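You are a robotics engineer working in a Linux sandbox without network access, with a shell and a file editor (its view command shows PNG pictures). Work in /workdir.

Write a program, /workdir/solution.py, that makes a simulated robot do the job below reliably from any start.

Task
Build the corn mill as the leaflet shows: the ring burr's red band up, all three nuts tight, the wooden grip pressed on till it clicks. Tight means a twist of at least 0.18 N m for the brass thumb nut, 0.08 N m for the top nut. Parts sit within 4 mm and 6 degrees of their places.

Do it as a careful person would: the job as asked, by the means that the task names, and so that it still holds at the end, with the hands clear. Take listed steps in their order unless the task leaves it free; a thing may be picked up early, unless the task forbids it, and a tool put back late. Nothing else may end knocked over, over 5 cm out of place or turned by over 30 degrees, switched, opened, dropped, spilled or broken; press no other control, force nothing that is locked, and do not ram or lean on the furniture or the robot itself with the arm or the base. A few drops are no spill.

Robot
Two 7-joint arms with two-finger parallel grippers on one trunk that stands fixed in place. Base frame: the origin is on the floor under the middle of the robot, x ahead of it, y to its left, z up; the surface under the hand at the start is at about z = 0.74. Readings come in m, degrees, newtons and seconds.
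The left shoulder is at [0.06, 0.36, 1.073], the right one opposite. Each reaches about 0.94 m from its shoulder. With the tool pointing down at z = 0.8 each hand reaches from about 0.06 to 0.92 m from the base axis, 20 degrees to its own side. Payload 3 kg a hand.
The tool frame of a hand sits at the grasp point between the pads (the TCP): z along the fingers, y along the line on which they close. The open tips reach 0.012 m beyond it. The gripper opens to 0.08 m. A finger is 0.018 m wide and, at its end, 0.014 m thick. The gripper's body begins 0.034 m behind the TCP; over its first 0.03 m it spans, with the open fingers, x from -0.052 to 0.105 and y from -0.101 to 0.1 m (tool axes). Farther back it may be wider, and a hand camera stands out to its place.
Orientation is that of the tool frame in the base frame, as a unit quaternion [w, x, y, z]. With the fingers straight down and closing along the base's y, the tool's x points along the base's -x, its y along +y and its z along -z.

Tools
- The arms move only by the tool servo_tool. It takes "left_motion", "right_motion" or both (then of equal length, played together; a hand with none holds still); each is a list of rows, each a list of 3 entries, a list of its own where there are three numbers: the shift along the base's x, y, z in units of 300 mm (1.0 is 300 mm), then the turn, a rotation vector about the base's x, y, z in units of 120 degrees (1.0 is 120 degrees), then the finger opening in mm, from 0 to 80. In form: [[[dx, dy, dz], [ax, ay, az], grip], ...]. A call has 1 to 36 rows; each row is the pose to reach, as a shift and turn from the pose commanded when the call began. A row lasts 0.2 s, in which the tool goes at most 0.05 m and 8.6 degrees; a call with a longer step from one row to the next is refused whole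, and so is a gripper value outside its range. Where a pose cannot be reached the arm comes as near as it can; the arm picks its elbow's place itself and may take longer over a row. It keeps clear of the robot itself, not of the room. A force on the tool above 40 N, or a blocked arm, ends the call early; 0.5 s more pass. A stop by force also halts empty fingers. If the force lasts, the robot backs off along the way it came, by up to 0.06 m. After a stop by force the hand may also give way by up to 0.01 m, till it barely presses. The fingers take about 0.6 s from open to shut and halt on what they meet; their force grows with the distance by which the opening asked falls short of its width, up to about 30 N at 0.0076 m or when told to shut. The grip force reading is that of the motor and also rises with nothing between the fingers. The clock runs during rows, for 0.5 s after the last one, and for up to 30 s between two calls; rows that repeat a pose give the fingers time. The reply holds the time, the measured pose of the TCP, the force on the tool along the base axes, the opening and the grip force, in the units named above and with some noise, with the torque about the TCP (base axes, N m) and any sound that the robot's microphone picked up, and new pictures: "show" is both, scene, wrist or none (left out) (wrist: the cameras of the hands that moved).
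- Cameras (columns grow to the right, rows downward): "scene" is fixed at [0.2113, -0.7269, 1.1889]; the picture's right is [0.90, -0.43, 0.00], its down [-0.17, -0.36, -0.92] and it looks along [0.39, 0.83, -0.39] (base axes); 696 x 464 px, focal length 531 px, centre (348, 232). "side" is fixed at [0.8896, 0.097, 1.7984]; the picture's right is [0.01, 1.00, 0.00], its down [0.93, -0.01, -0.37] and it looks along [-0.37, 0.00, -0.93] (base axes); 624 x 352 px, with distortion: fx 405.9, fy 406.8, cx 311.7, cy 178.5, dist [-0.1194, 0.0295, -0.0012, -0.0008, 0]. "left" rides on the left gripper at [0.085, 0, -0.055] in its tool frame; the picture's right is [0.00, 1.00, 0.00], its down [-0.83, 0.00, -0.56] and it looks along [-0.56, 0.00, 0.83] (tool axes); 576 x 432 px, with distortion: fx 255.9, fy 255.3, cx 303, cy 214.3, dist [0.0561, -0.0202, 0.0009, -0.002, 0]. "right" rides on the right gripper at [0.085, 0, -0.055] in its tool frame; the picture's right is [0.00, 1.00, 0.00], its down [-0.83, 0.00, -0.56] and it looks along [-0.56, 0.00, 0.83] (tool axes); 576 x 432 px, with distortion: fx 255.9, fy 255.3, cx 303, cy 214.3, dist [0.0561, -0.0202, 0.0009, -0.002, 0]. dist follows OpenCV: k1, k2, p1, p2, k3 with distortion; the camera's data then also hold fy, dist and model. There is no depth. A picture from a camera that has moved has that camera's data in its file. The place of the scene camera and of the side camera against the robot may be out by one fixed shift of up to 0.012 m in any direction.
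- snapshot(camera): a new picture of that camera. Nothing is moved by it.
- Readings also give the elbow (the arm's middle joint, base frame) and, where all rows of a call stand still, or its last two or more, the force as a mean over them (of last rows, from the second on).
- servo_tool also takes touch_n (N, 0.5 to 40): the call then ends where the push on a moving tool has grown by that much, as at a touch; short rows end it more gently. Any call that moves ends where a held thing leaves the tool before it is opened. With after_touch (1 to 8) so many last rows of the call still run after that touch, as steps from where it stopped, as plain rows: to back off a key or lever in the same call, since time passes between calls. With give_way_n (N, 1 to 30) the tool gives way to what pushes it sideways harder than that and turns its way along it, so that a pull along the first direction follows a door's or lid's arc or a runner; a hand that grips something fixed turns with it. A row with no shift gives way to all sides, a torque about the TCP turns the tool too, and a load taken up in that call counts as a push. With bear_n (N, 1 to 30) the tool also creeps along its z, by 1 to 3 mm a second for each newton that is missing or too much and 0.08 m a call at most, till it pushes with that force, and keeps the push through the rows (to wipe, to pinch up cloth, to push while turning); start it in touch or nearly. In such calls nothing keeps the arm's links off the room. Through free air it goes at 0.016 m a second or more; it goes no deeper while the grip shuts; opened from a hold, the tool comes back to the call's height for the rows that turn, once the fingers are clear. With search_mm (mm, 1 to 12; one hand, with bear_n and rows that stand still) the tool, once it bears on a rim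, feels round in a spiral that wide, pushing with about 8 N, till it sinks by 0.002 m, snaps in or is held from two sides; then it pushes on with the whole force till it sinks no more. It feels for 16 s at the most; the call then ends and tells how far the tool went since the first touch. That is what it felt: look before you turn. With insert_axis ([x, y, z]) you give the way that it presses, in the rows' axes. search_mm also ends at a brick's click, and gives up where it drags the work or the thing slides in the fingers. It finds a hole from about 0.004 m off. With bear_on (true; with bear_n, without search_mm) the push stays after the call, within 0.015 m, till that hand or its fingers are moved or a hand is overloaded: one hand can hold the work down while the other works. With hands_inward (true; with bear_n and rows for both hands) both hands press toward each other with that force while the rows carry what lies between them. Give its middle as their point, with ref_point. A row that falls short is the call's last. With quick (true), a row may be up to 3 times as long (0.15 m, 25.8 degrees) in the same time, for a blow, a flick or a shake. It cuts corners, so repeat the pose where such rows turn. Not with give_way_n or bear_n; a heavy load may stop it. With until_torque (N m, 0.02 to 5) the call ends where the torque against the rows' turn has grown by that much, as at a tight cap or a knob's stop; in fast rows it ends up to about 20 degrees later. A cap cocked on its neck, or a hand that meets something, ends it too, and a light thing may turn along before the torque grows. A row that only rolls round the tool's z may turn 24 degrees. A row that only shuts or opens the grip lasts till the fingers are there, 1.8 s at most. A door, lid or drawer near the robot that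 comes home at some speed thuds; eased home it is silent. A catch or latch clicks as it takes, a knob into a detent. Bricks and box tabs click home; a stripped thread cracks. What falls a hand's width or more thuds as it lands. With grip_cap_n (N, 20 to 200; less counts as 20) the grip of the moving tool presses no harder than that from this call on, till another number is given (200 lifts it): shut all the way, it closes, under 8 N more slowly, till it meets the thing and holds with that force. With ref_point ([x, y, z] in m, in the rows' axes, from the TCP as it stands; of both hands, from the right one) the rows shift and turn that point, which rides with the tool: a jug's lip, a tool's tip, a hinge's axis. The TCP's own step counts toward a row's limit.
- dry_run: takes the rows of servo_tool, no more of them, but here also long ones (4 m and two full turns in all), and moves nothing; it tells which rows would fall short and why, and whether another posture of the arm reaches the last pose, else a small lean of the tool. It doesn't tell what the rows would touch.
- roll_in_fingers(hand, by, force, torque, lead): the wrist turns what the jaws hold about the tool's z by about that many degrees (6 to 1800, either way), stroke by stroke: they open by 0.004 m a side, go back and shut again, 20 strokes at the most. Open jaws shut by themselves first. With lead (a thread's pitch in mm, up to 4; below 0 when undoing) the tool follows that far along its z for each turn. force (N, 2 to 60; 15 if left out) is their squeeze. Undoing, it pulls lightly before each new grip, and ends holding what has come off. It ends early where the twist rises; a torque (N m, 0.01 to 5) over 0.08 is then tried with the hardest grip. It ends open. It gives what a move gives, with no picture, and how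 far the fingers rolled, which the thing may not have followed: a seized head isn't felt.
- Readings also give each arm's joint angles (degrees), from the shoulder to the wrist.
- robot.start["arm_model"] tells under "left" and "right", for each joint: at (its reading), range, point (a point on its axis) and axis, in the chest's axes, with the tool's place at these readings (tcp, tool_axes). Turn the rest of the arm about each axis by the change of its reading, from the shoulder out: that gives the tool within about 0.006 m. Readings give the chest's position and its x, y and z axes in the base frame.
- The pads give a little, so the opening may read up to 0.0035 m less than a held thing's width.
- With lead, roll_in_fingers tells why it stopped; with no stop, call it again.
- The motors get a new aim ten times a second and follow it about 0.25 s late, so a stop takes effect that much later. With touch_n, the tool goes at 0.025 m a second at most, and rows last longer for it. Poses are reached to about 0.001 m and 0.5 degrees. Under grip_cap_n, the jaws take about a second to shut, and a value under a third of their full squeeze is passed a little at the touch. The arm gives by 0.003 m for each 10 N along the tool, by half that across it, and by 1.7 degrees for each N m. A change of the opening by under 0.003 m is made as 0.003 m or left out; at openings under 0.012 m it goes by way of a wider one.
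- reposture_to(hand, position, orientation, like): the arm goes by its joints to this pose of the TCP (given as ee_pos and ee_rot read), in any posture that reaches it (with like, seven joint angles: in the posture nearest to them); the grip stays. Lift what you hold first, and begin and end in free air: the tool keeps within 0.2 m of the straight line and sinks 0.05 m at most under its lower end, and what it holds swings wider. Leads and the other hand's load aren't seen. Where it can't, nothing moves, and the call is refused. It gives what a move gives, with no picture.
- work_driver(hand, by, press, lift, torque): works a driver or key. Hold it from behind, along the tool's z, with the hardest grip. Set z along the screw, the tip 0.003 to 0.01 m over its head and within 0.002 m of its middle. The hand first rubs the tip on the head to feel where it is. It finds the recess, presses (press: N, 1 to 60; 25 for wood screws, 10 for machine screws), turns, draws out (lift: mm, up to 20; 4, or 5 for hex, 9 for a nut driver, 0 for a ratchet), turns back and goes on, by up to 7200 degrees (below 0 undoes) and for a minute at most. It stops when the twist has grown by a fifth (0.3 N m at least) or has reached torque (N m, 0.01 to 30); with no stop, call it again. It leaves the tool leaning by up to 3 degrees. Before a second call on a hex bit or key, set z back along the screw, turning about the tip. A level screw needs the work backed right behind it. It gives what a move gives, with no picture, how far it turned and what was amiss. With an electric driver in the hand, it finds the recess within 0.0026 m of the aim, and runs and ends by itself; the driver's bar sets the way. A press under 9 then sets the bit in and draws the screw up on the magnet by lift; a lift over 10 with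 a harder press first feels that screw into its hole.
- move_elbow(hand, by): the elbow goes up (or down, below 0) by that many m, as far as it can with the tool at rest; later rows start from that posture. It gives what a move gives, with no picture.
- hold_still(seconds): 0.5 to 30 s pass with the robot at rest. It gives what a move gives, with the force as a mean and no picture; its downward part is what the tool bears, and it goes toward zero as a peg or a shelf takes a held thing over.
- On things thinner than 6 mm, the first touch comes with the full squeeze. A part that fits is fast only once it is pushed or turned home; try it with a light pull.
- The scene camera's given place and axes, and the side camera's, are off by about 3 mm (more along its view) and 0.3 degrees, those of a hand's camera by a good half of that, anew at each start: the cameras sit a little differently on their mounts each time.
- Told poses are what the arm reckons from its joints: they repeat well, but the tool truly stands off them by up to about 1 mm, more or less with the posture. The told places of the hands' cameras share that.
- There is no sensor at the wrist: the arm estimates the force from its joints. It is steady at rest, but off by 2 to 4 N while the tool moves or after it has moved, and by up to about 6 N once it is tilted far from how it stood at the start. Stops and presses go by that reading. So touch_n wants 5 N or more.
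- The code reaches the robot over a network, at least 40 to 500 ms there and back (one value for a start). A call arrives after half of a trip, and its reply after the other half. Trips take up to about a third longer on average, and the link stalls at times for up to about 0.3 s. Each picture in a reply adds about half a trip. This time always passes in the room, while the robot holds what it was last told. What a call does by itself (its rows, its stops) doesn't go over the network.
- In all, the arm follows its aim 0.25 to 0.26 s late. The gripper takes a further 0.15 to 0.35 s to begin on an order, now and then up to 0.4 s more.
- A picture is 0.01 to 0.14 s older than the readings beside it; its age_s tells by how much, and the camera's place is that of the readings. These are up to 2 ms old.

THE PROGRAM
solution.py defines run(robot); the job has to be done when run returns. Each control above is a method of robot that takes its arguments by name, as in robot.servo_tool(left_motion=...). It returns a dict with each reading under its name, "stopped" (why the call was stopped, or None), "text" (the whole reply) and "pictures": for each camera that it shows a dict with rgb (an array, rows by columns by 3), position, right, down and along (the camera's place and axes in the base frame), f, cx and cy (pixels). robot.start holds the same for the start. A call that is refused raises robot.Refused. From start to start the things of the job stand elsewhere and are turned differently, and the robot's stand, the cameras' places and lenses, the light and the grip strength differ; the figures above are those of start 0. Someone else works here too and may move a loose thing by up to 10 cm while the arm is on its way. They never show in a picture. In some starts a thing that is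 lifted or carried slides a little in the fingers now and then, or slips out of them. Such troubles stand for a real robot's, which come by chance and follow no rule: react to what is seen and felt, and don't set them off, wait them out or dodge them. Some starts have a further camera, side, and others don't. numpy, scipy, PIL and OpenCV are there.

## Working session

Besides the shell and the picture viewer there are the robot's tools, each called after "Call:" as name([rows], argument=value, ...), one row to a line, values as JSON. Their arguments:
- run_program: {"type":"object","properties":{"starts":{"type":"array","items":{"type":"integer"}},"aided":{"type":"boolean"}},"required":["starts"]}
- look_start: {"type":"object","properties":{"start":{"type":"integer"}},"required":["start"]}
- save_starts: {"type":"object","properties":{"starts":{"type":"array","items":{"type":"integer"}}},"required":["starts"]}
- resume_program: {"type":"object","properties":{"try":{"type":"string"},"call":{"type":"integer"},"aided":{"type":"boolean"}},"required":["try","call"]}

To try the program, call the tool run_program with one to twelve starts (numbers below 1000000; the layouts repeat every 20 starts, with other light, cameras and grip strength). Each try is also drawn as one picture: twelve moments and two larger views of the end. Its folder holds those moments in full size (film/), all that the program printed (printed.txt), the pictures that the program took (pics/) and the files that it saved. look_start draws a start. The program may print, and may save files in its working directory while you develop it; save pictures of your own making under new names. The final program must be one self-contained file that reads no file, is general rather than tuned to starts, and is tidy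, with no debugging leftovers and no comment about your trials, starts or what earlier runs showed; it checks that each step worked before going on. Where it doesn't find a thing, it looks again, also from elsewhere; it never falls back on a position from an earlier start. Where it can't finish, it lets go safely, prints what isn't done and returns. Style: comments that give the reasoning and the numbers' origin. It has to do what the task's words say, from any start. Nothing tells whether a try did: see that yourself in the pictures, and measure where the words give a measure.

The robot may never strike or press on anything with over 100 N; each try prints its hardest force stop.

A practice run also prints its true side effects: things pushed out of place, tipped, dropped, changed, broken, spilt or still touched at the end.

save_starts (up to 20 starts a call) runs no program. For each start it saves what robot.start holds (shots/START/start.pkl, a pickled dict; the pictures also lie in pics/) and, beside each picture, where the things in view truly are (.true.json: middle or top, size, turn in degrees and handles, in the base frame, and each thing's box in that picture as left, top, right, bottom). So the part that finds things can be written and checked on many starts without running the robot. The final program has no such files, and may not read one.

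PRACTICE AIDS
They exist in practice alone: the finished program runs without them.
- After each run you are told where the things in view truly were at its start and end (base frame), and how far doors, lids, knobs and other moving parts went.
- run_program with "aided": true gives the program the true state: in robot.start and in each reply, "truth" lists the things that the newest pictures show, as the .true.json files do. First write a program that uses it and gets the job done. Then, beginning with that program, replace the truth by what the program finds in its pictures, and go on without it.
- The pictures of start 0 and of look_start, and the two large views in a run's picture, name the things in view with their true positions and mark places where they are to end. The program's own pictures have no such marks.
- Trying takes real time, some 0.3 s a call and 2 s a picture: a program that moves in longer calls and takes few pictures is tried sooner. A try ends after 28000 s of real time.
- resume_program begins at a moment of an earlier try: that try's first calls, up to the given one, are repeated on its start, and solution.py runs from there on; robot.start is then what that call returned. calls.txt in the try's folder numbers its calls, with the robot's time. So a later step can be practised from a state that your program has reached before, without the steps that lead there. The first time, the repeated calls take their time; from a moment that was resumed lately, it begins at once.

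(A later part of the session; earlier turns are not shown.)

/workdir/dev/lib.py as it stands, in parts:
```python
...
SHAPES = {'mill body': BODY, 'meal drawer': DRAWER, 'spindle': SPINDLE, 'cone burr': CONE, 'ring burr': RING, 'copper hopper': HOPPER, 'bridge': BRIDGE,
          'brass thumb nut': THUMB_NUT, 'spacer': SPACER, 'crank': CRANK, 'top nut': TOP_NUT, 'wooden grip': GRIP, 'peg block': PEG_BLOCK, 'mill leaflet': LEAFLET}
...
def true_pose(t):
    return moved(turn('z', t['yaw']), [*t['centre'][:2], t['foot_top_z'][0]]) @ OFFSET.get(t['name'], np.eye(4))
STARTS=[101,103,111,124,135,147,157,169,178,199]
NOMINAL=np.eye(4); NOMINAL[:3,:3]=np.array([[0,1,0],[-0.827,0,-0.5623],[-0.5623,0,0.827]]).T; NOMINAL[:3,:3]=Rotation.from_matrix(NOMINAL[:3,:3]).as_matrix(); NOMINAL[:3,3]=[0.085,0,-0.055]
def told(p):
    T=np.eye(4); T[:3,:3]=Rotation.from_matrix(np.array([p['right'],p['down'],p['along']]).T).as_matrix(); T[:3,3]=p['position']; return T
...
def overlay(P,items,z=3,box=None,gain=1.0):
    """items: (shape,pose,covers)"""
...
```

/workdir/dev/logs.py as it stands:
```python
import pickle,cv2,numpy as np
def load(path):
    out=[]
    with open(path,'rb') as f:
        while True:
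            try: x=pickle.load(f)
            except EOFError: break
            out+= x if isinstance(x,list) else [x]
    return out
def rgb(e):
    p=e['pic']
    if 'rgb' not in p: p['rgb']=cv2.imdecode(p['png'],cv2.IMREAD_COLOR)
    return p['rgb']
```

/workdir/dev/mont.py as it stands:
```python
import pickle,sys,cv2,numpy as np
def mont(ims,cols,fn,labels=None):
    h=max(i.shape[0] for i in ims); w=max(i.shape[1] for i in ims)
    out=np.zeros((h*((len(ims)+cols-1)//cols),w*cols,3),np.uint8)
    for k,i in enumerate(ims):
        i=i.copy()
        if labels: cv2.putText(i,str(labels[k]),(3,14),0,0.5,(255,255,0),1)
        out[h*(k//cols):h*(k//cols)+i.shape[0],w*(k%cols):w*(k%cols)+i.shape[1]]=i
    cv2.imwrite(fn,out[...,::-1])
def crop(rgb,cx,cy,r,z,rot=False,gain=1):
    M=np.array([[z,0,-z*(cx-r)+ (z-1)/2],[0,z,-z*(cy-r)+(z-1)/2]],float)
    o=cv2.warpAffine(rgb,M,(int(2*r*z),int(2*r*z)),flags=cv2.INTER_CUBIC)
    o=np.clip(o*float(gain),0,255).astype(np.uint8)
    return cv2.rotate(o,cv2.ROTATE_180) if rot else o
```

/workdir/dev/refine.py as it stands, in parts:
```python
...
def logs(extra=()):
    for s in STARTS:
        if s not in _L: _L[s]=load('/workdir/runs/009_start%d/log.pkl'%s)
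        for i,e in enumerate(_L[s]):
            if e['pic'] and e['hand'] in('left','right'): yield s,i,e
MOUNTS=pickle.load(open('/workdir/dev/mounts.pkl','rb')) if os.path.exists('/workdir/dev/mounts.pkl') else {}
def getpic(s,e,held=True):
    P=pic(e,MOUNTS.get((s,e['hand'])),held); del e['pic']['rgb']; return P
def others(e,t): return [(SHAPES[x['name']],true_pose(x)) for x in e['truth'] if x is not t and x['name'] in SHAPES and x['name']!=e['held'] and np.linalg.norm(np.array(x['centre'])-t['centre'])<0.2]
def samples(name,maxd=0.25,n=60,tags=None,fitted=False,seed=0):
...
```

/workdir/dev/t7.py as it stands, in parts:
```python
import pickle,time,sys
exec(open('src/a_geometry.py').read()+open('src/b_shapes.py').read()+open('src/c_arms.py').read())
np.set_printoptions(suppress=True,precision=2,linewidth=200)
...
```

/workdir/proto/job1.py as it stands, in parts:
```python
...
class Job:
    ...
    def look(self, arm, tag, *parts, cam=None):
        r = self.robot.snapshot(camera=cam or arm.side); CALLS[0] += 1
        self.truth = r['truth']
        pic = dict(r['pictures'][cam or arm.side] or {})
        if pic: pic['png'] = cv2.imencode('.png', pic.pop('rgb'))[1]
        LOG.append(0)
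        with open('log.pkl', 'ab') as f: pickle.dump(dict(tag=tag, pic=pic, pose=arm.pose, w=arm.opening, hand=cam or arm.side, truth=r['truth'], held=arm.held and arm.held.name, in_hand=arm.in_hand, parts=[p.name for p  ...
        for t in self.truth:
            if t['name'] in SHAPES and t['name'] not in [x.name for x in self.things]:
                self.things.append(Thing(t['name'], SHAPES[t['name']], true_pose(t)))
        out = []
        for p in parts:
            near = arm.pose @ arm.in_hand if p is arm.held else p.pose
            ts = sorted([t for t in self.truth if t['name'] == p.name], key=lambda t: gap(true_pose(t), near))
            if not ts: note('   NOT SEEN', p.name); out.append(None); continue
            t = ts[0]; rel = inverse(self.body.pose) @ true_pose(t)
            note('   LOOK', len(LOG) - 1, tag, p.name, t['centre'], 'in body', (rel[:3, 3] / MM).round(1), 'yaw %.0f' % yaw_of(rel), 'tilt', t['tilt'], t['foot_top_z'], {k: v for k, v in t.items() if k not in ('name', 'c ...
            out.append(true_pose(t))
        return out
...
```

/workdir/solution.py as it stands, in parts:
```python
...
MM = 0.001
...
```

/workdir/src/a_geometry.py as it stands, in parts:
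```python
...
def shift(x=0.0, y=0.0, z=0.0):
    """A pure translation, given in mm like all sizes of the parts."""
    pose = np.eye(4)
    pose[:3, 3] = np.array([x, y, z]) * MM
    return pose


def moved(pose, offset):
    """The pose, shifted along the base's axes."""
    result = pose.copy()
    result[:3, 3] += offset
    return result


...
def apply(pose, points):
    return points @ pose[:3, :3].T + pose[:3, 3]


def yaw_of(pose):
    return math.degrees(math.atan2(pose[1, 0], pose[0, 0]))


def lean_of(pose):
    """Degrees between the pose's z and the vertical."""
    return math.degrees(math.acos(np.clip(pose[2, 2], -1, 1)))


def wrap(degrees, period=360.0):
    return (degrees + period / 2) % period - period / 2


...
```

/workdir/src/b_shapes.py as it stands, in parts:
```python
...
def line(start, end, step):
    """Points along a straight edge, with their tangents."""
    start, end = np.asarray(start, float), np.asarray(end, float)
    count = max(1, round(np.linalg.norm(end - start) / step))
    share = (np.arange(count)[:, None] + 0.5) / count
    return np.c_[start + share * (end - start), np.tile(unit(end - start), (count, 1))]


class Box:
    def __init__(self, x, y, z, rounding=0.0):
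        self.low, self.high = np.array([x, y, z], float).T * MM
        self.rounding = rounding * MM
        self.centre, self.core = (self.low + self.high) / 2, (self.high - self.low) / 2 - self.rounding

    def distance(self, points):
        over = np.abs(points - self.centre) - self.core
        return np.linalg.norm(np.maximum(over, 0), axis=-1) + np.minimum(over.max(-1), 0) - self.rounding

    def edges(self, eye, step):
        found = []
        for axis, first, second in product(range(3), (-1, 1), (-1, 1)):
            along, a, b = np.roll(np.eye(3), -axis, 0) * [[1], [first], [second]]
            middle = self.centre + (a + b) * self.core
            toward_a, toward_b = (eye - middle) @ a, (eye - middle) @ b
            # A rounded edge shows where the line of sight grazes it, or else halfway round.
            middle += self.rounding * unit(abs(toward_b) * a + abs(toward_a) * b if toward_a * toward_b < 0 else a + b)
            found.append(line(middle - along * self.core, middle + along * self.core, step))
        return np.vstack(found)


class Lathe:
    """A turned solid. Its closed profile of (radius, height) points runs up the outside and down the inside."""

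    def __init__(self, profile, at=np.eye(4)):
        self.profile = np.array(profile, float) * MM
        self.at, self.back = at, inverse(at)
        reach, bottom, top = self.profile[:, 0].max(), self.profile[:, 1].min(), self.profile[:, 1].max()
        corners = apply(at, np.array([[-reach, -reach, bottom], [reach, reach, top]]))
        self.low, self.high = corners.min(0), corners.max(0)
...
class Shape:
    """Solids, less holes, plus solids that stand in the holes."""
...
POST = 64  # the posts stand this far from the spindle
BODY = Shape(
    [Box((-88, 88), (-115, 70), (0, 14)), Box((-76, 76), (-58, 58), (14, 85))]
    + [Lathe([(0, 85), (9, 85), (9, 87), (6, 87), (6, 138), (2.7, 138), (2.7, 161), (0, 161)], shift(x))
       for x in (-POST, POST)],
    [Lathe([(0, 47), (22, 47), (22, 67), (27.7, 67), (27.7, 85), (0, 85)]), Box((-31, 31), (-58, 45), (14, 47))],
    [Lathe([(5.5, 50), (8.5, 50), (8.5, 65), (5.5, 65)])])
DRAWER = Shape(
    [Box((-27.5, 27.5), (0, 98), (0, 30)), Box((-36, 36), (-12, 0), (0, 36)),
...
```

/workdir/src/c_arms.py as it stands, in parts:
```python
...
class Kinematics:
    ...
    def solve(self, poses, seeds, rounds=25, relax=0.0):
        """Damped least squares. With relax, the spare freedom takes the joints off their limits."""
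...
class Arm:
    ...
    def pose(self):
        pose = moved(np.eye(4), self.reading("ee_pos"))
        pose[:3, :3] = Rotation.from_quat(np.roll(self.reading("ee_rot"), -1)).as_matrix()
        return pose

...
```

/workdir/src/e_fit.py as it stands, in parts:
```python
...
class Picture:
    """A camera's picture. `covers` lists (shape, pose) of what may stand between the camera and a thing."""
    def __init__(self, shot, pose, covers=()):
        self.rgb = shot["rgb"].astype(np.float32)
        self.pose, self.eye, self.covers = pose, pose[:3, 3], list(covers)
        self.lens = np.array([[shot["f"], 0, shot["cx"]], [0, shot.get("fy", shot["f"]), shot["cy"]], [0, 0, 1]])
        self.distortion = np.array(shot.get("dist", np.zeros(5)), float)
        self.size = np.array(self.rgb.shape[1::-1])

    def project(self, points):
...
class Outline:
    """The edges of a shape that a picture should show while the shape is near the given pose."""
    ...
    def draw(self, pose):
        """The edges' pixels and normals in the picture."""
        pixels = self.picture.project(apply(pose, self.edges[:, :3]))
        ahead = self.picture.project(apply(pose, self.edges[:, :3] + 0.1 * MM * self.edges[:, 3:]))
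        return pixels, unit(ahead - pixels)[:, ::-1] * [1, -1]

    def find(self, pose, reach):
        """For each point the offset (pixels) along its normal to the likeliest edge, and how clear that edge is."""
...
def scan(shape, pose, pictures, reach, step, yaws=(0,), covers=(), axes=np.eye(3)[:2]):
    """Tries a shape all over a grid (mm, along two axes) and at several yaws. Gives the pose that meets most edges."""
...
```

```bash
cd /workdir && cat > /tmp/b.py <<'E'
import sys; sys.path.insert(0,'dev')
from refine import *
class Lines:
    def __init__(s,ends): s.ends=np.array(ends,float)*MM; s.middle=s.ends.mean((0,1))
    def edges(s,eye,step): return np.vstack([line(a,b,step) for a,b in s.ends])
    def hides(s,p,eye,m): return np.zeros(len(p),bool)
def make(w,x1,z1,x2,z2,x3,y3a,y3b,z4,y4a,y4b):
    E=[((x1,2.5,z1),(x1,9,z1)),((x2,2.5,z2),(x2,7.5,z2)),((x3,y3a,8),(x3,y3b,-4.5)),((7,y4a,z4),(-6,y4b,z4))]
    return Lines([[(x,side*(y+w/2),z) for x,y,z in l] for l in E for side in(-1,1)])
par=dict(x1=8.5,z1=10,x2=-8,z2=-6,x3=9.3,y3a=10.3,y3b=9.9,z4=-6.2,y4a=8.5,y4b=8.6); names=list(par)
data={}
for s,i,e in logs():
    if e['tag'] in('survey','hover','after') and not e['held']: data.setdefault((s,e['hand']),[]).append(e)
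for k in data:
    v=sorted(data[k],key=lambda e:e['w']); data[k]=[v[j] for j in sorted(set(np.linspace(0,len(v)-1,6).astype(int)))]
off={k:np.zeros(3) for k in data}
def mk(e,o):
    rgb(e); P=Picture(e['pic'],moved(NOMINAL,o*MM)); del e['pic']['rgb']; return P
I=np.eye(4)
for r,reach in enumerate((6,4,2.5,1.5,1.5,1.5)):
    n=len(names); H=np.eye(n+3*len(data))*1.0; H[:n,:n]*=0.2; g=np.r_[np.zeros(n),-np.concatenate(list(off.values()))]; res=[]
    for j,(k,es) in enumerate(data.items()):
        for e in es:
            P=mk(e,off[k]); sh=make(e['w'],**par); E=sh.edges(0,1*MM)
            o=Outline.__new__(Outline); o.picture=P; o.edges=E; px,nm=o.draw(I); d,cl=o.find(I,reach)
            J=np.zeros((len(E),len(g)))
            for a,nme in enumerate(names): J[:,a]=((P.project(make(e['w'],**{**par,nme:par[nme]+.01}).edges(0,1*MM)[:,:3])-px)*nm).sum(1)/.01
            for a in range(3): J[:,n+3*j+a]=((P.project(E[:,:3]-np.eye(3)[a]*.01*MM)-px)*nm).sum(1)/.01
            w=cl/(1+(d/(reach/2))**2)**2/0.5**2
            H+=(J.T*w)@J; g+=(J.T*w)@d; res.append(np.sqrt((w*d*d).sum()/w.sum()))
    x=np.linalg.solve(H,g)
    for a,nme in enumerate(names): par[nme]+=x[a]
    for j,k in enumerate(data): off[k]=off[k]+x[n+3*j:n+3*j+3]
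    print(np.mean(res),{k:round(float(v),2) for k,v in par.items()})
for k,es in data.items():
    per=[]
    for e in es:
        f=fit(make(e['w'],**par),I,[mk(e,off[k])],(3,3,3,0,0,0)); per.append('%d:%s'%(e['w'],(f.pose[:3,3]/MM).round(1)))
    print(k,off[k],round(np.linalg.norm(off[k]),2),' '.join(per))
pickle.dump({k:moved(NOMINAL,o*MM) for k,o in off.items()},open('dev/mounts.pkl','wb'))
E
export OMP_NUM_THREADS=1 OPENBLAS_NUM_THREADS=1; time python3 /tmp/b.py
```

```text
1.7439825113615415 {'x1': 8.53, 'z1': 10.03, 'x2': -7.94, 'z2': -5.88, 'x3': 9.59, 'y3a': 9.5, 'y3b': 9.48, 'z4': -6.49, 'y4a': 8.0, 'y4b': 8.01}
0.4961348404468228 {'x1': 7.92, 'z1': 10.52, 'x2': -6.42, 'z2': -6.65, 'x3': 9.56, 'y3a': 9.39, 'y3b': 9.42, 'z4': -6.35, 'y4a': 7.98, 'y4b': 7.97}
0.29839103789906624 {'x1': 6.49, 'z1': 11.74, 'x2': -6.2, 'z2': -6.76, 'x3': 9.57, 'y3a': 9.37, 'y3b': 9.4, 'z4': -6.31, 'y4a': 7.97, 'y4b': 7.97}
0.23118290940227382 {'x1': 5.8, 'z1': 12.32, 'x2': -6.79, 'z2': -6.43, 'x3': 9.56, 'y3a': 9.35, 'y3b': 9.38, 'z4': -6.27, 'y4a': 7.97, 'y4b': 7.97}
0.2196823362742308 {'x1': 5.75, 'z1': 12.36, 'x2': -7.45, 'z2': -6.07, 'x3': 9.52, 'y3a': 9.35, 'y3b': 9.38, 'z4': -6.23, 'y4a': 7.97, 'y4b': 7.96}
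0.21040075980839906 {'x1': 6.17, 'z1': 12.0, 'x2': -7.79, 'z2': -5.88, 'x3': 9.49, 'y3a': 9.35, 'y3b': 9.38, 'z4': -6.2, 'y4a': 7.96, 'y4b': 7.96}
(101, 'left') [0.16 0.83 0.04] 0.84 11:[ 0.1  0.  -0.1] 23:[-0.1  0.   0.1] 33:[ 0.  0. -0.] 35:[ 0.1  0.  -0.1] 42:[-0.2 -0.   0.1] 79:[ 0.1 -0.1 -0. ]
(101, 'right') [-0.45  0.58  0.25] 0.77 15:[-0.1  0.   0. ] 21:[ 0.1  0.  -0.1] 29:[ 0.1  0.  -0. ] 35:[-0.1 -0.   0.1] 79:[-0. -0.  0.] 79:[ 0. -0. -0.]
(103, 'left') [ 0.34 -0.3   0.62] 0.77 15:[ 0.1  0.  -0. ] 21:[ 0.3 -0.  -0.2] 29:[ 0.2  0.  -0.1] 35:[ 0.  0. -0.] 80:[-0.1 -0.   0. ] 80:[-0.  -0.   0.1]
(103, 'right') [-0.86  0.75  1.32] 1.74 11:[-0.1  0.   0.1] 17:[-0.1  0.   0.1] 62:[ 0.1 -0.  -0. ] 67:[ 0. -0. -0.] 80:[-0.  0.  0.] 80:[-0. -0.  0.]
(111, 'left') [-1.53  0.9  -0.45] 1.83 80:[ 0.   0.  -0.1] 80:[0.  0.  0.1]
(111, 'right') [-0.88 -1.43  1.44] 2.22 11:[ 0.3 -0.  -0.2] 17:[ 0.1 -0.  -0. ] 30:[-0.1 -0.   0.1] 35:[ 0.2 -0.  -0.1] 69:[-0.   0.   0.1] 80:[-0.  0.  0.]
(124, 'left') [1.68 0.64 0.44] 1.85 11:[-0.3  0.   0.2] 30:[ 0.2  0.  -0.1] 36:[ 0.2  0.  -0.1] 38:[-0.1 -0.   0.1] 61:[-0. -0.  0.] 80:[-0. -0.  0.]
(124, 'right') [-0.42 -0.01  1.09] 1.17 15:[-0.1 -0.   0.1] 27:[ 0. -0. -0.] 30:[-0.1 -0.   0.1] 35:[ 0.   0.  -0.1] 69:[-0.  0.  0.] 80:[ 0.1  0.  -0. ]
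(135, 'left') [-1.1  -0.53  0.67] 1.39 11:[-0.2 -0.   0.1] 23:[-0.1 -0.   0.1] 32:[ 0.1 -0.  -0.1] 36:[ 0.1  0.  -0.1] 62:[0. 0. 0.] 80:[0. 0. 0.]
(135, 'right') [-1.05  0.45 -0.91] 1.46 15:[-1.8 -0.7  1.5] 27:[-1.8 -0.7  1.6] 29:[-2.  -0.7  1.8] 36:[-2.  -0.8  1.8] 69:[-0.7 -0.1  0.8] 80:[-0.9 -0.1  0.9]
(147, 'left') [ 0.61 -0.12 -1.66] 1.77 11:[ 0.1 -0.  -0.1] 17:[0. 0. 0.] 29:[-0. -0.  0.] 35:[-0.  0.  0.] 68:[-0. -0. -0.] 80:[-0.  0. -0.]
(147, 'right') [ 0.46 -0.39 -0.29] 0.67 27:[-0. -0.  0.] 29:[-0.  0.  0.] 32:[-0. -0.  0.] 35:[-0.  0.  0.] 80:[ 0.  0. -0.] 80:[0. 0. 0.]
(157, 'left') [-1.56 -1.37  0.68] 2.18 11:[-0. -0.  0.] 27:[ 0. -0.  0.] 32:[ 0.1 -0.   0. ] 36:[ 0.  0. -0.] 62:[-0.  0.  0.] 80:[-0.  0. -0.]
(157, 'right') [0.02 0.97 2.8 ] 2.96 15:[-0.1  0.   0. ] 21:[-0.  -0.  -0.1] 29:[ 0.1  0.  -0. ] 35:[-0.2  0.   0.1] 80:[ 0.  0. -0.] 80:[0.1 0.  0. ]
(169, 'left') [-0.62  0.36  0.3 ] 0.78 27:[-0.1  0.   0.1] 30:[ 0.  0. -0.] 32:[ 0.2  0.  -0.1] 38:[ 0.1  0.  -0. ] 68:[-0.1 -0.   0. ] 80:[-0. -0.  0.]
(169, 'right') [ 0.45  0.97 -0.98] 1.44 11:[-0.4  0.   0.2] 18:[ 0.2  0.  -0.1] 23:[ 0.3  0.  -0.2] 36:[-0.2  0.   0.1] 69:[-0.1 -0.   0. ] 80:[ 0.1 -0.  -0. ]
(178, 'left') [ 2.66  0.88 -1.81] 3.34 11:[-0.2  0.   0.1] 29:[-0.1  0.   0. ] 33:[ 0.1 -0.  -0. ] 38:[-0. -0.  0.] 61:[-0. -0.  0.] 80:[-0.  -0.1 -0. ]
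(178, 'right') [ 1.93 -0.18 -2.02] 2.8 15:[ 0. -0. -0.] 21:[-0.1 -0.   0. ] 29:[ 0. -0. -0.] 32:[ 0.1 -0.  -0. ] 80:[-0.  0.  0.] 80:[0. 0. 0.]
(199, 'left') [-0.58  0.37  0.85] 1.1 11:[-0.1 -0.   0.1] 21:[-0.4 -0.   0.3] 32:[ 0.1 -0.  -0.1] 36:[-0.1 -0.   0. ] 41:[ 0.1  0.1 -0.1] 80:[ 0.  0. -0.]
(199, 'right') [ 0.75 -1.25 -2.37] 2.78 23:[-0.2  0.1  0.1] 29:[ 0.2  0.  -0.2] 32:[-0.  0.  0.] 69:[-0.1  0.   0.1] 80:[-0.  0.  0.] 80:[-0. -0.  0.]
real	0m47.036s
user	0m37.605s
sys	0m9.283s
```

```bash
cd /workdir && python3 - <<'E'
s=open('src/b_shapes.py').read()
a=s.index('class Box:'); b=s.index('class Lathe:')
s=s[:a]+'''class Box:
    def __init__(self, x, y, z):
        self.low, self.high = np.array([x, y, z], float).T * MM
        self.centre, self.half = (self.low + self.high) / 2, (self.high - self.low) / 2

    def distance(self, points):
        over = np.abs(points - self.centre) - self.half
        return np.linalg.norm(np.maximum(over, 0), axis=-1) + np.minimum(over.max(-1), 0)

    def edges(self, eye, step):
        return np.vstack([line(*(self.centre + self.half * np.roll([end, a, b], axis) for end in (-1, 1)), step)
                          for axis, a, b in product(range(3), (-1, 1), (-1, 1))])


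'''+s[b:]
a=s.index('BODY = Shape('); b=s.index('DRAWER = Shape(')
s=s[:a]+'''BODY = Shape(
    [Box((-88, 88), (-115, 70), (0, 12)), Box((-76, 76), (-58, 58), (14, 85))]
    + [Lathe([(0, 85), (9, 85), (9, 88), (6, 88), (6, 138), (2.85, 138), (2.85, 161), (0, 161)], shift(x))
       for x in (-POST, POST)],
    [Lathe([(0, 47), (22.25, 47), (22.25, 67), (27.75, 67), (27.75, 85), (0, 85)]), Box((-31, 31), (-58, 45), (14, 47))],
    [Lathe([(5.25, 50), (9, 50), (9, 64), (5.25, 64)])])
'''+s[b:]
open('src/b_shapes.py','w').write(s)
s=open('/tmp/b.py').read()
s=s.replace("par=dict(x1=8.5,z1=10,x2=-8,z2=-6,x3=9.3,y3a=10.3,y3b=9.9,z4=-6.2,y4a=8.5,y4b=8.6); names=list(par)","par=dict(x1=9.3,z1=9.2,x2=-8,z2=-5.8,x3=9.5,y3a=9.35,y3b=9.35,z4=-6.2,y4a=8,y4b=8); names=[k for k in par if k not in('x1','x2')]")
s=s.replace("I=np.eye(4)\n","""I=np.eye(4)
for k,es in data.items():
    e=es[-1]; T=scan(make(e['w'],**par),I,[mk(e,np.zeros(3))],5,0.7,axes=np.array([[0,1,0],[.55,0,.83]])); off[k]=-T[:3,3]/MM
""").replace("(6,4,2.5,1.5,1.5,1.5)","(5,4,2.5,1.5,1.5)").replace(",' '.join(per))",",np.abs(per).max(0))").replace("per.append('%d:%s'%(e['w'],(f.pose[:3,3]/MM).round(1)))","per.append(f.pose[:3,3]/MM)")
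open('/tmp/b.py','w').write(s)
E
cat > /tmp/c.py <<'E'
import sys; sys.path.insert(0,'dev')
from refine import *
d=samples('mill body',0.42,400,('over','after','survey','released','hover','lifted'))
R=[]
for s,i,e,t,held in d:
    P=getpic(s,e); T0=true_pose(t); f=fit(BODY,T0,[P],(3,3,3,0.3,0.3,1),others(e,t),frame=T0@shift(z=85),reaches=(4,3,2,1.5))
    if f.points>150 and f.support>0.55: R.append(dict(s=s,i=i,hand=e['hand'],tool=e['pose'],cam=told(e['pic']),T0=T0,T=f.pose,n=f.points,sup=f.support,tag=e['tag']))
pickle.dump(R,open('dev/bodyfits.pkl','wb')); print(len(R),len(d))
E
export OMP_NUM_THREADS=1 OPENBLAS_NUM_THREADS=1; time python3 /tmp/b.py | cut -c1-200 | tail -22;  time python3 /tmp/c.py
```

```text
185 200Traceback (most recent call last):
  File "/tmp/b.py", line 29, in <module>
    for a,nme in enumerate(names): J[:,a]=((P.project(make(e['w'],**{**par,nme:par[nme]+.01}).edges(0,1*MM)[:,:3])-px)*nm).sum(1)/.01
                                            ~~~~~~~~~~~~~~~~~~~~~~~~~~~~~~~~~~~~~~~~~~~~~~~~~~~~~~~~~~~~~~~~~~~~~~^~~
ValueError: operands could not be broadcast together with shapes (74,2) (72,2) 

real	0m10.549s
user	0m4.796s
sys	0m5.726s

real	0m33.568s
user	0m32.210s
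sys	0m1.345s
```

```bash
cd /workdir && sed -i 's/def edges(s,eye,step): return np.vstack(\[line(a,b,step) for a,b in s.ends\])/def edges(s,eye,step): return np.vstack([line(a,b,np.linalg.norm(b-a)\/round(np.linalg.norm(b-a)\/step+.23)) for a,b in s.ends])/' /tmp/b.py && cat > /tmp/d.py <<'E'
import sys; sys.path.insert(0,'dev')
from lib import *
R=pickle.load(open('dev/bodyfits.pkl','rb'))
for hand in('left','right',None):
  for usecam in (0,1):
    A=[];y=[]; Q=[r for r in R if r['hand']==hand or hand is None]
    for r in Q:
        p=np.array([0,0,.085]); d=(apply(r['T'],p)-apply(r['T0'],p))/MM; Rt=r['tool'][:3,:3]
        if usecam: d=d+(r['cam'][:3,3]-(r['tool']@NOMINAL)[:3,3])/MM
        arm=Rt.T@(apply(r['T'],p)-r['tool'][:3,3])/MM
        J=np.zeros((3,6+2*10+1)); J[:,:3]=Rt; J[:,3:6]=Rt@np.cross(np.eye(3),arm).T*np.pi/180; j=STARTS.index(r['s']); J[:2,6+2*j:8+2*j]=np.eye(2); J[2,-1]=1
        A.append(J); y.append(d)
    A=np.vstack(A); y=np.concatenate(y); pr=np.r_[[0.3]*3,[3]*3,[3]*20,1]
    x=np.linalg.solve(A.T@A+np.diag(pr**2)*.25,A.T@y); res=(y-A@x).reshape(-1,3)
    print(hand,usecam,len(Q),'m',x[:3],'w',x[3:6],'z',x[-1].round(2),'raw',np.sqrt((y.reshape(-1,3)**2).mean(0)),'res',res.std(0))
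for r in R:
    if r['s'] in(101,124): print(r['s'],r['i'],r['hand'],r['tag'],r['n'],'%.2f'%r['sup'],(apply(r['T'],p)-apply(r['T0'],p))/MM,'%.2f %.2f'%(wrap(yaw_of(r['T'])-yaw_of(r['T0'])),lean_of(r['T'])),'yaw %.0f'%yaw_of(r['tool']),(r['cam'][:3,3]-(r['tool']@NOMINAL)[:3,3])/MM) if r['i']%2 else 0
E
export OMP_NUM_THREADS=1 OPENBLAS_NUM_THREADS=1; time python3 /tmp/b.py | cut -c1-200 | tail -22;  time python3 /tmp/c.py; python3 /tmp/d.py | (head -6; sort -k1,1n -k2,2n)
```

```text
0.22088860772493782 {'x1': 9.3, 'z1': 9.45, 'x2': -8.0, 'z2': -5.69, 'x3': 9.53, 'y3a': 9.35, 'y3b': 9.38, 'z4': -6.16, 'y4a': 7.97, 'y4b': 7.96}
0.20925020624940174 {'x1': 9.3, 'z1': 9.45, 'x2': -8.0, 'z2': -5.68, 'x3': 9.5, 'y3a': 9.35, 'y3b': 9.38, 'z4': -6.13, 'y4a': 7.96, 'y4b': 7.96}
(101, 'left') [0.16 0.83 0.12] 0.85 [0.15 0.09 0.09]
(101, 'right') [-0.44  0.58  0.32] 0.79 [0.14 0.03 0.13]
(103, 'left') [ 0.33 -0.31  0.69] 0.83 [0.24 0.03 0.19]
(103, 'right') [-0.86  0.75  1.39] 1.79 [0.1  0.01 0.08]
(111, 'left') [-1.54  0.88 -0.42] 1.83 [0.04 0.02 0.06]
(111, 'right') [-0.88 -1.43  1.52] 2.27 [0.31 0.05 0.2 ]
(124, 'left') [1.65 0.64 0.51] 1.84 [0.32 0.03 0.18]
(124, 'right') [-0.43 -0.01  1.16] 1.23 [0.11 0.04 0.09]
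(135, 'left') [-1.09 -0.53  0.74] 1.42 [0.2  0.04 0.09]
(135, 'right') [ 0.92  1.2  -2.52] 2.94 [0.12 0.03 0.18]
(147, 'left') [ 0.62 -0.12 -1.58] 1.7 [0.14 0.02 0.07]
(147, 'right') [ 0.47 -0.39 -0.22] 0.65 [0.05 0.02 0.04]
(157, 'left') [-1.53 -1.37  0.76] 2.19 [0.06 0.02 0.02]
(157, 'right') [0.02 0.97 2.88] 3.03 [0.16 0.02 0.1 ]
(169, 'left') [-0.6   0.36  0.38] 0.8 [0.22 0.01 0.15]
(169, 'right') [ 0.46  0.97 -0.9 ] 1.4 [0.35 0.02 0.19]
(178, 'left') [ 2.38  1.02 -1.53] 3.01 [0.46 0.15 0.26]
(178, 'right') [ 1.9  -0.17 -1.92] 2.71 [0.12 0.03 0.06]
(199, 'left') [-0.58  0.37  0.93] 1.16 [0.46 0.05 0.29]
(199, 'right') [ 0.82 -1.27 -2.32] 2.77 [0.24 0.04 0.18]
187 200
left 0 111 m [ 0.49 -0.15  0.6 ] w [ 0.04 -0.02  0.07] z 0.07 raw [0.76 0.71 0.76] res [0.45 0.47 0.61]
left 1 111 m [ 0.32 -0.31  0.97] w [0.02 0.01 0.08] z -0.19 raw [1.31 1.41 1.11] res [0.51 0.53 0.54]
right 0 76 m [0.41 0.11 0.27] w [ 0.09  0.04 -0.02] z -0.28 raw [0.83 0.65 0.74] res [0.34 0.33 0.49]
right 1 76 m [0.47 0.15 0.29] w [ 0.09  0.04 -0.03] z -0.23 raw [0.82 0.7  0.72] res [0.35 0.35 0.49]
None 0 187 m [ 0.46 -0.08  0.44] w [ 0.06 -0.01  0.07] z -0.09 raw [0.79 0.69 0.75] res [0.49 0.54 0.57]
None 1 187 m [ 0.27 -0.41  0.86] w [0.01 0.04 0.01] z -0.02 raw [1.14 1.18 0.97] res [0.66 0.81 0.6 ]
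real	0m42.189s
user	0m38.407s
sys	0m3.843s

real	0m42.608s
user	0m41.199s
sys	0m1.376s
```

```bash
cd /workdir && python3 - <<'E'
s=open('src/e_fit.py').read()
s=s.replace('''        self.lens = np.array([[shot["f"], 0, shot["cx"]], [0, shot.get("fy", shot["f"]), shot["cy"]], [0, 0, 1]])
''','''        # The told centre counts from the frame's corner, the arrays from the middle of the first pixel.
        self.lens = np.array([[shot["f"], 0, shot["cx"] - 0.5], [0, shot.get("fy", shot["f"]), shot["cy"] - 0.5],
                              [0, 0, 1]])
''')
open('src/e_fit.py','w').write(s)
E
export OMP_NUM_THREADS=1 OPENBLAS_NUM_THREADS=1; python3 /tmp/b.py | cut -c1-200 | head -5 | tail -1;  python3 /tmp/c.py; python3 /tmp/d.py 2>&1| head -6
```

```text
0.22149786398492236 {'x1': 9.3, 'z1': 9.21, 'x2': -8.0, 'z2': -5.87, 'x3': 9.4, 'y3a': 9.35, 'y3b': 9.38, 'z4': -6.26, 'y4a': 7.96, 'y4b': 7.96}
188 200
left 0 111 m [0.23 0.01 0.16] w [-0.02 -0.03  0.04] z -0.23 raw [0.64 0.65 0.75] res [0.49 0.48 0.67]
left 1 111 m [ 0.06 -0.14  0.53] w [-0.03 -0.    0.04] z -0.5 raw [1.06 1.4  1.12] res [0.54 0.55 0.62]
right 0 77 m [ 0.25  0.21 -0.1 ] w [ 0.04  0.   -0.05] z -0.41 raw [0.7  0.67 0.57] res [0.35 0.34 0.48]
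right 1 77 m [ 0.31  0.24 -0.09] w [ 0.04 -0.   -0.06] z -0.36 raw [0.7  0.7  0.54] res [0.35 0.35 0.47]
None 0 188 m [ 0.25  0.05 -0.02] w [ 0.   -0.02  0.03] z -0.37 raw [0.66 0.66 0.68] res [0.51 0.54 0.6 ]
None 1 188 m [ 0.07 -0.28  0.41] w [-0.04  0.02 -0.03] z -0.29 raw [0.93 1.17 0.93] res [0.71 0.82 0.66]
```

```bash
cd /workdir && python3 - <<'E'
import pickle
M=pickle.load(open('dev/mounts.pkl','rb'))
for k in M: M[k][0,3]-=0.00025
pickle.dump(M,open('dev/mounts.pkl','wb'))
E
cat > /tmp/a.py <<'E'
import sys; sys.path.insert(0,'dev')
from refine import *
ims=[]
for name in ('spindle','cone burr','ring burr','copper hopper','bridge','brass thumb nut','spacer','crank','top nut','wooden grip'):
    for tags in (('near',),('lifted',)):
        d=samples(name,0.2 if name!='spindle' else 0.3,99,tags); d=[x for x in d if name in x[2]['parts'] and (x[4] or tags==('near',))]
        s,i,e,t,held=d[0]; P=getpic(s,e,not held); sh=SHAPES[name]
        f=fit(sh,true_pose(t),[P],(1.5,1.5,1,2 if held else .3,2 if held else .3,1),others(e,t),reaches=(6,4,3,2,1.5)); print(name,tags,len(d),f.support)
        ims.append(overlay(P,[(sh,f.pose,others(e,t))],360,gain=1.2))
mont(ims,5,'v/o.png')
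E
export OMP_NUM_THREADS=1 OPENBLAS_NUM_THREADS=1; python3 /tmp/a.py
```

```text
spindle ('near',) 10 0.6433715805041548
spindle ('lifted',) 10 0.589502968785108
cone burr ('near',) 10 0.6749532516536365
cone burr ('lifted',) 10 0.7282088211084711
ring burr ('near',) 10 0.5254327755424522
ring burr ('lifted',) 10 0.5489390428488299
copper hopper ('near',) 10 0.730999956611693
copper hopper ('lifted',) 10 0.5730047296528371
bridge ('near',) 9 0.7758421162062923
bridge ('lifted',) 8 0.8264560957231761
brass thumb nut ('near',) 13 0.5554375150808404
brass thumb nut ('lifted',) 8 0.5357276819956842
spacer ('near',) 8 0.6997195074538052
spacer ('lifted',) 8 0.5916042365532159
crank ('near',) 7 0.6011377940643109
crank ('lifted',) 6 0.5957301150741715
top nut ('near',) 6 0.5945790537380953
top nut ('lifted',) 5 0.4736953079782136
wooden grip ('near',) 6 0.5270677911388124
wooden grip ('lifted',) 6 0.5077736610637974
```

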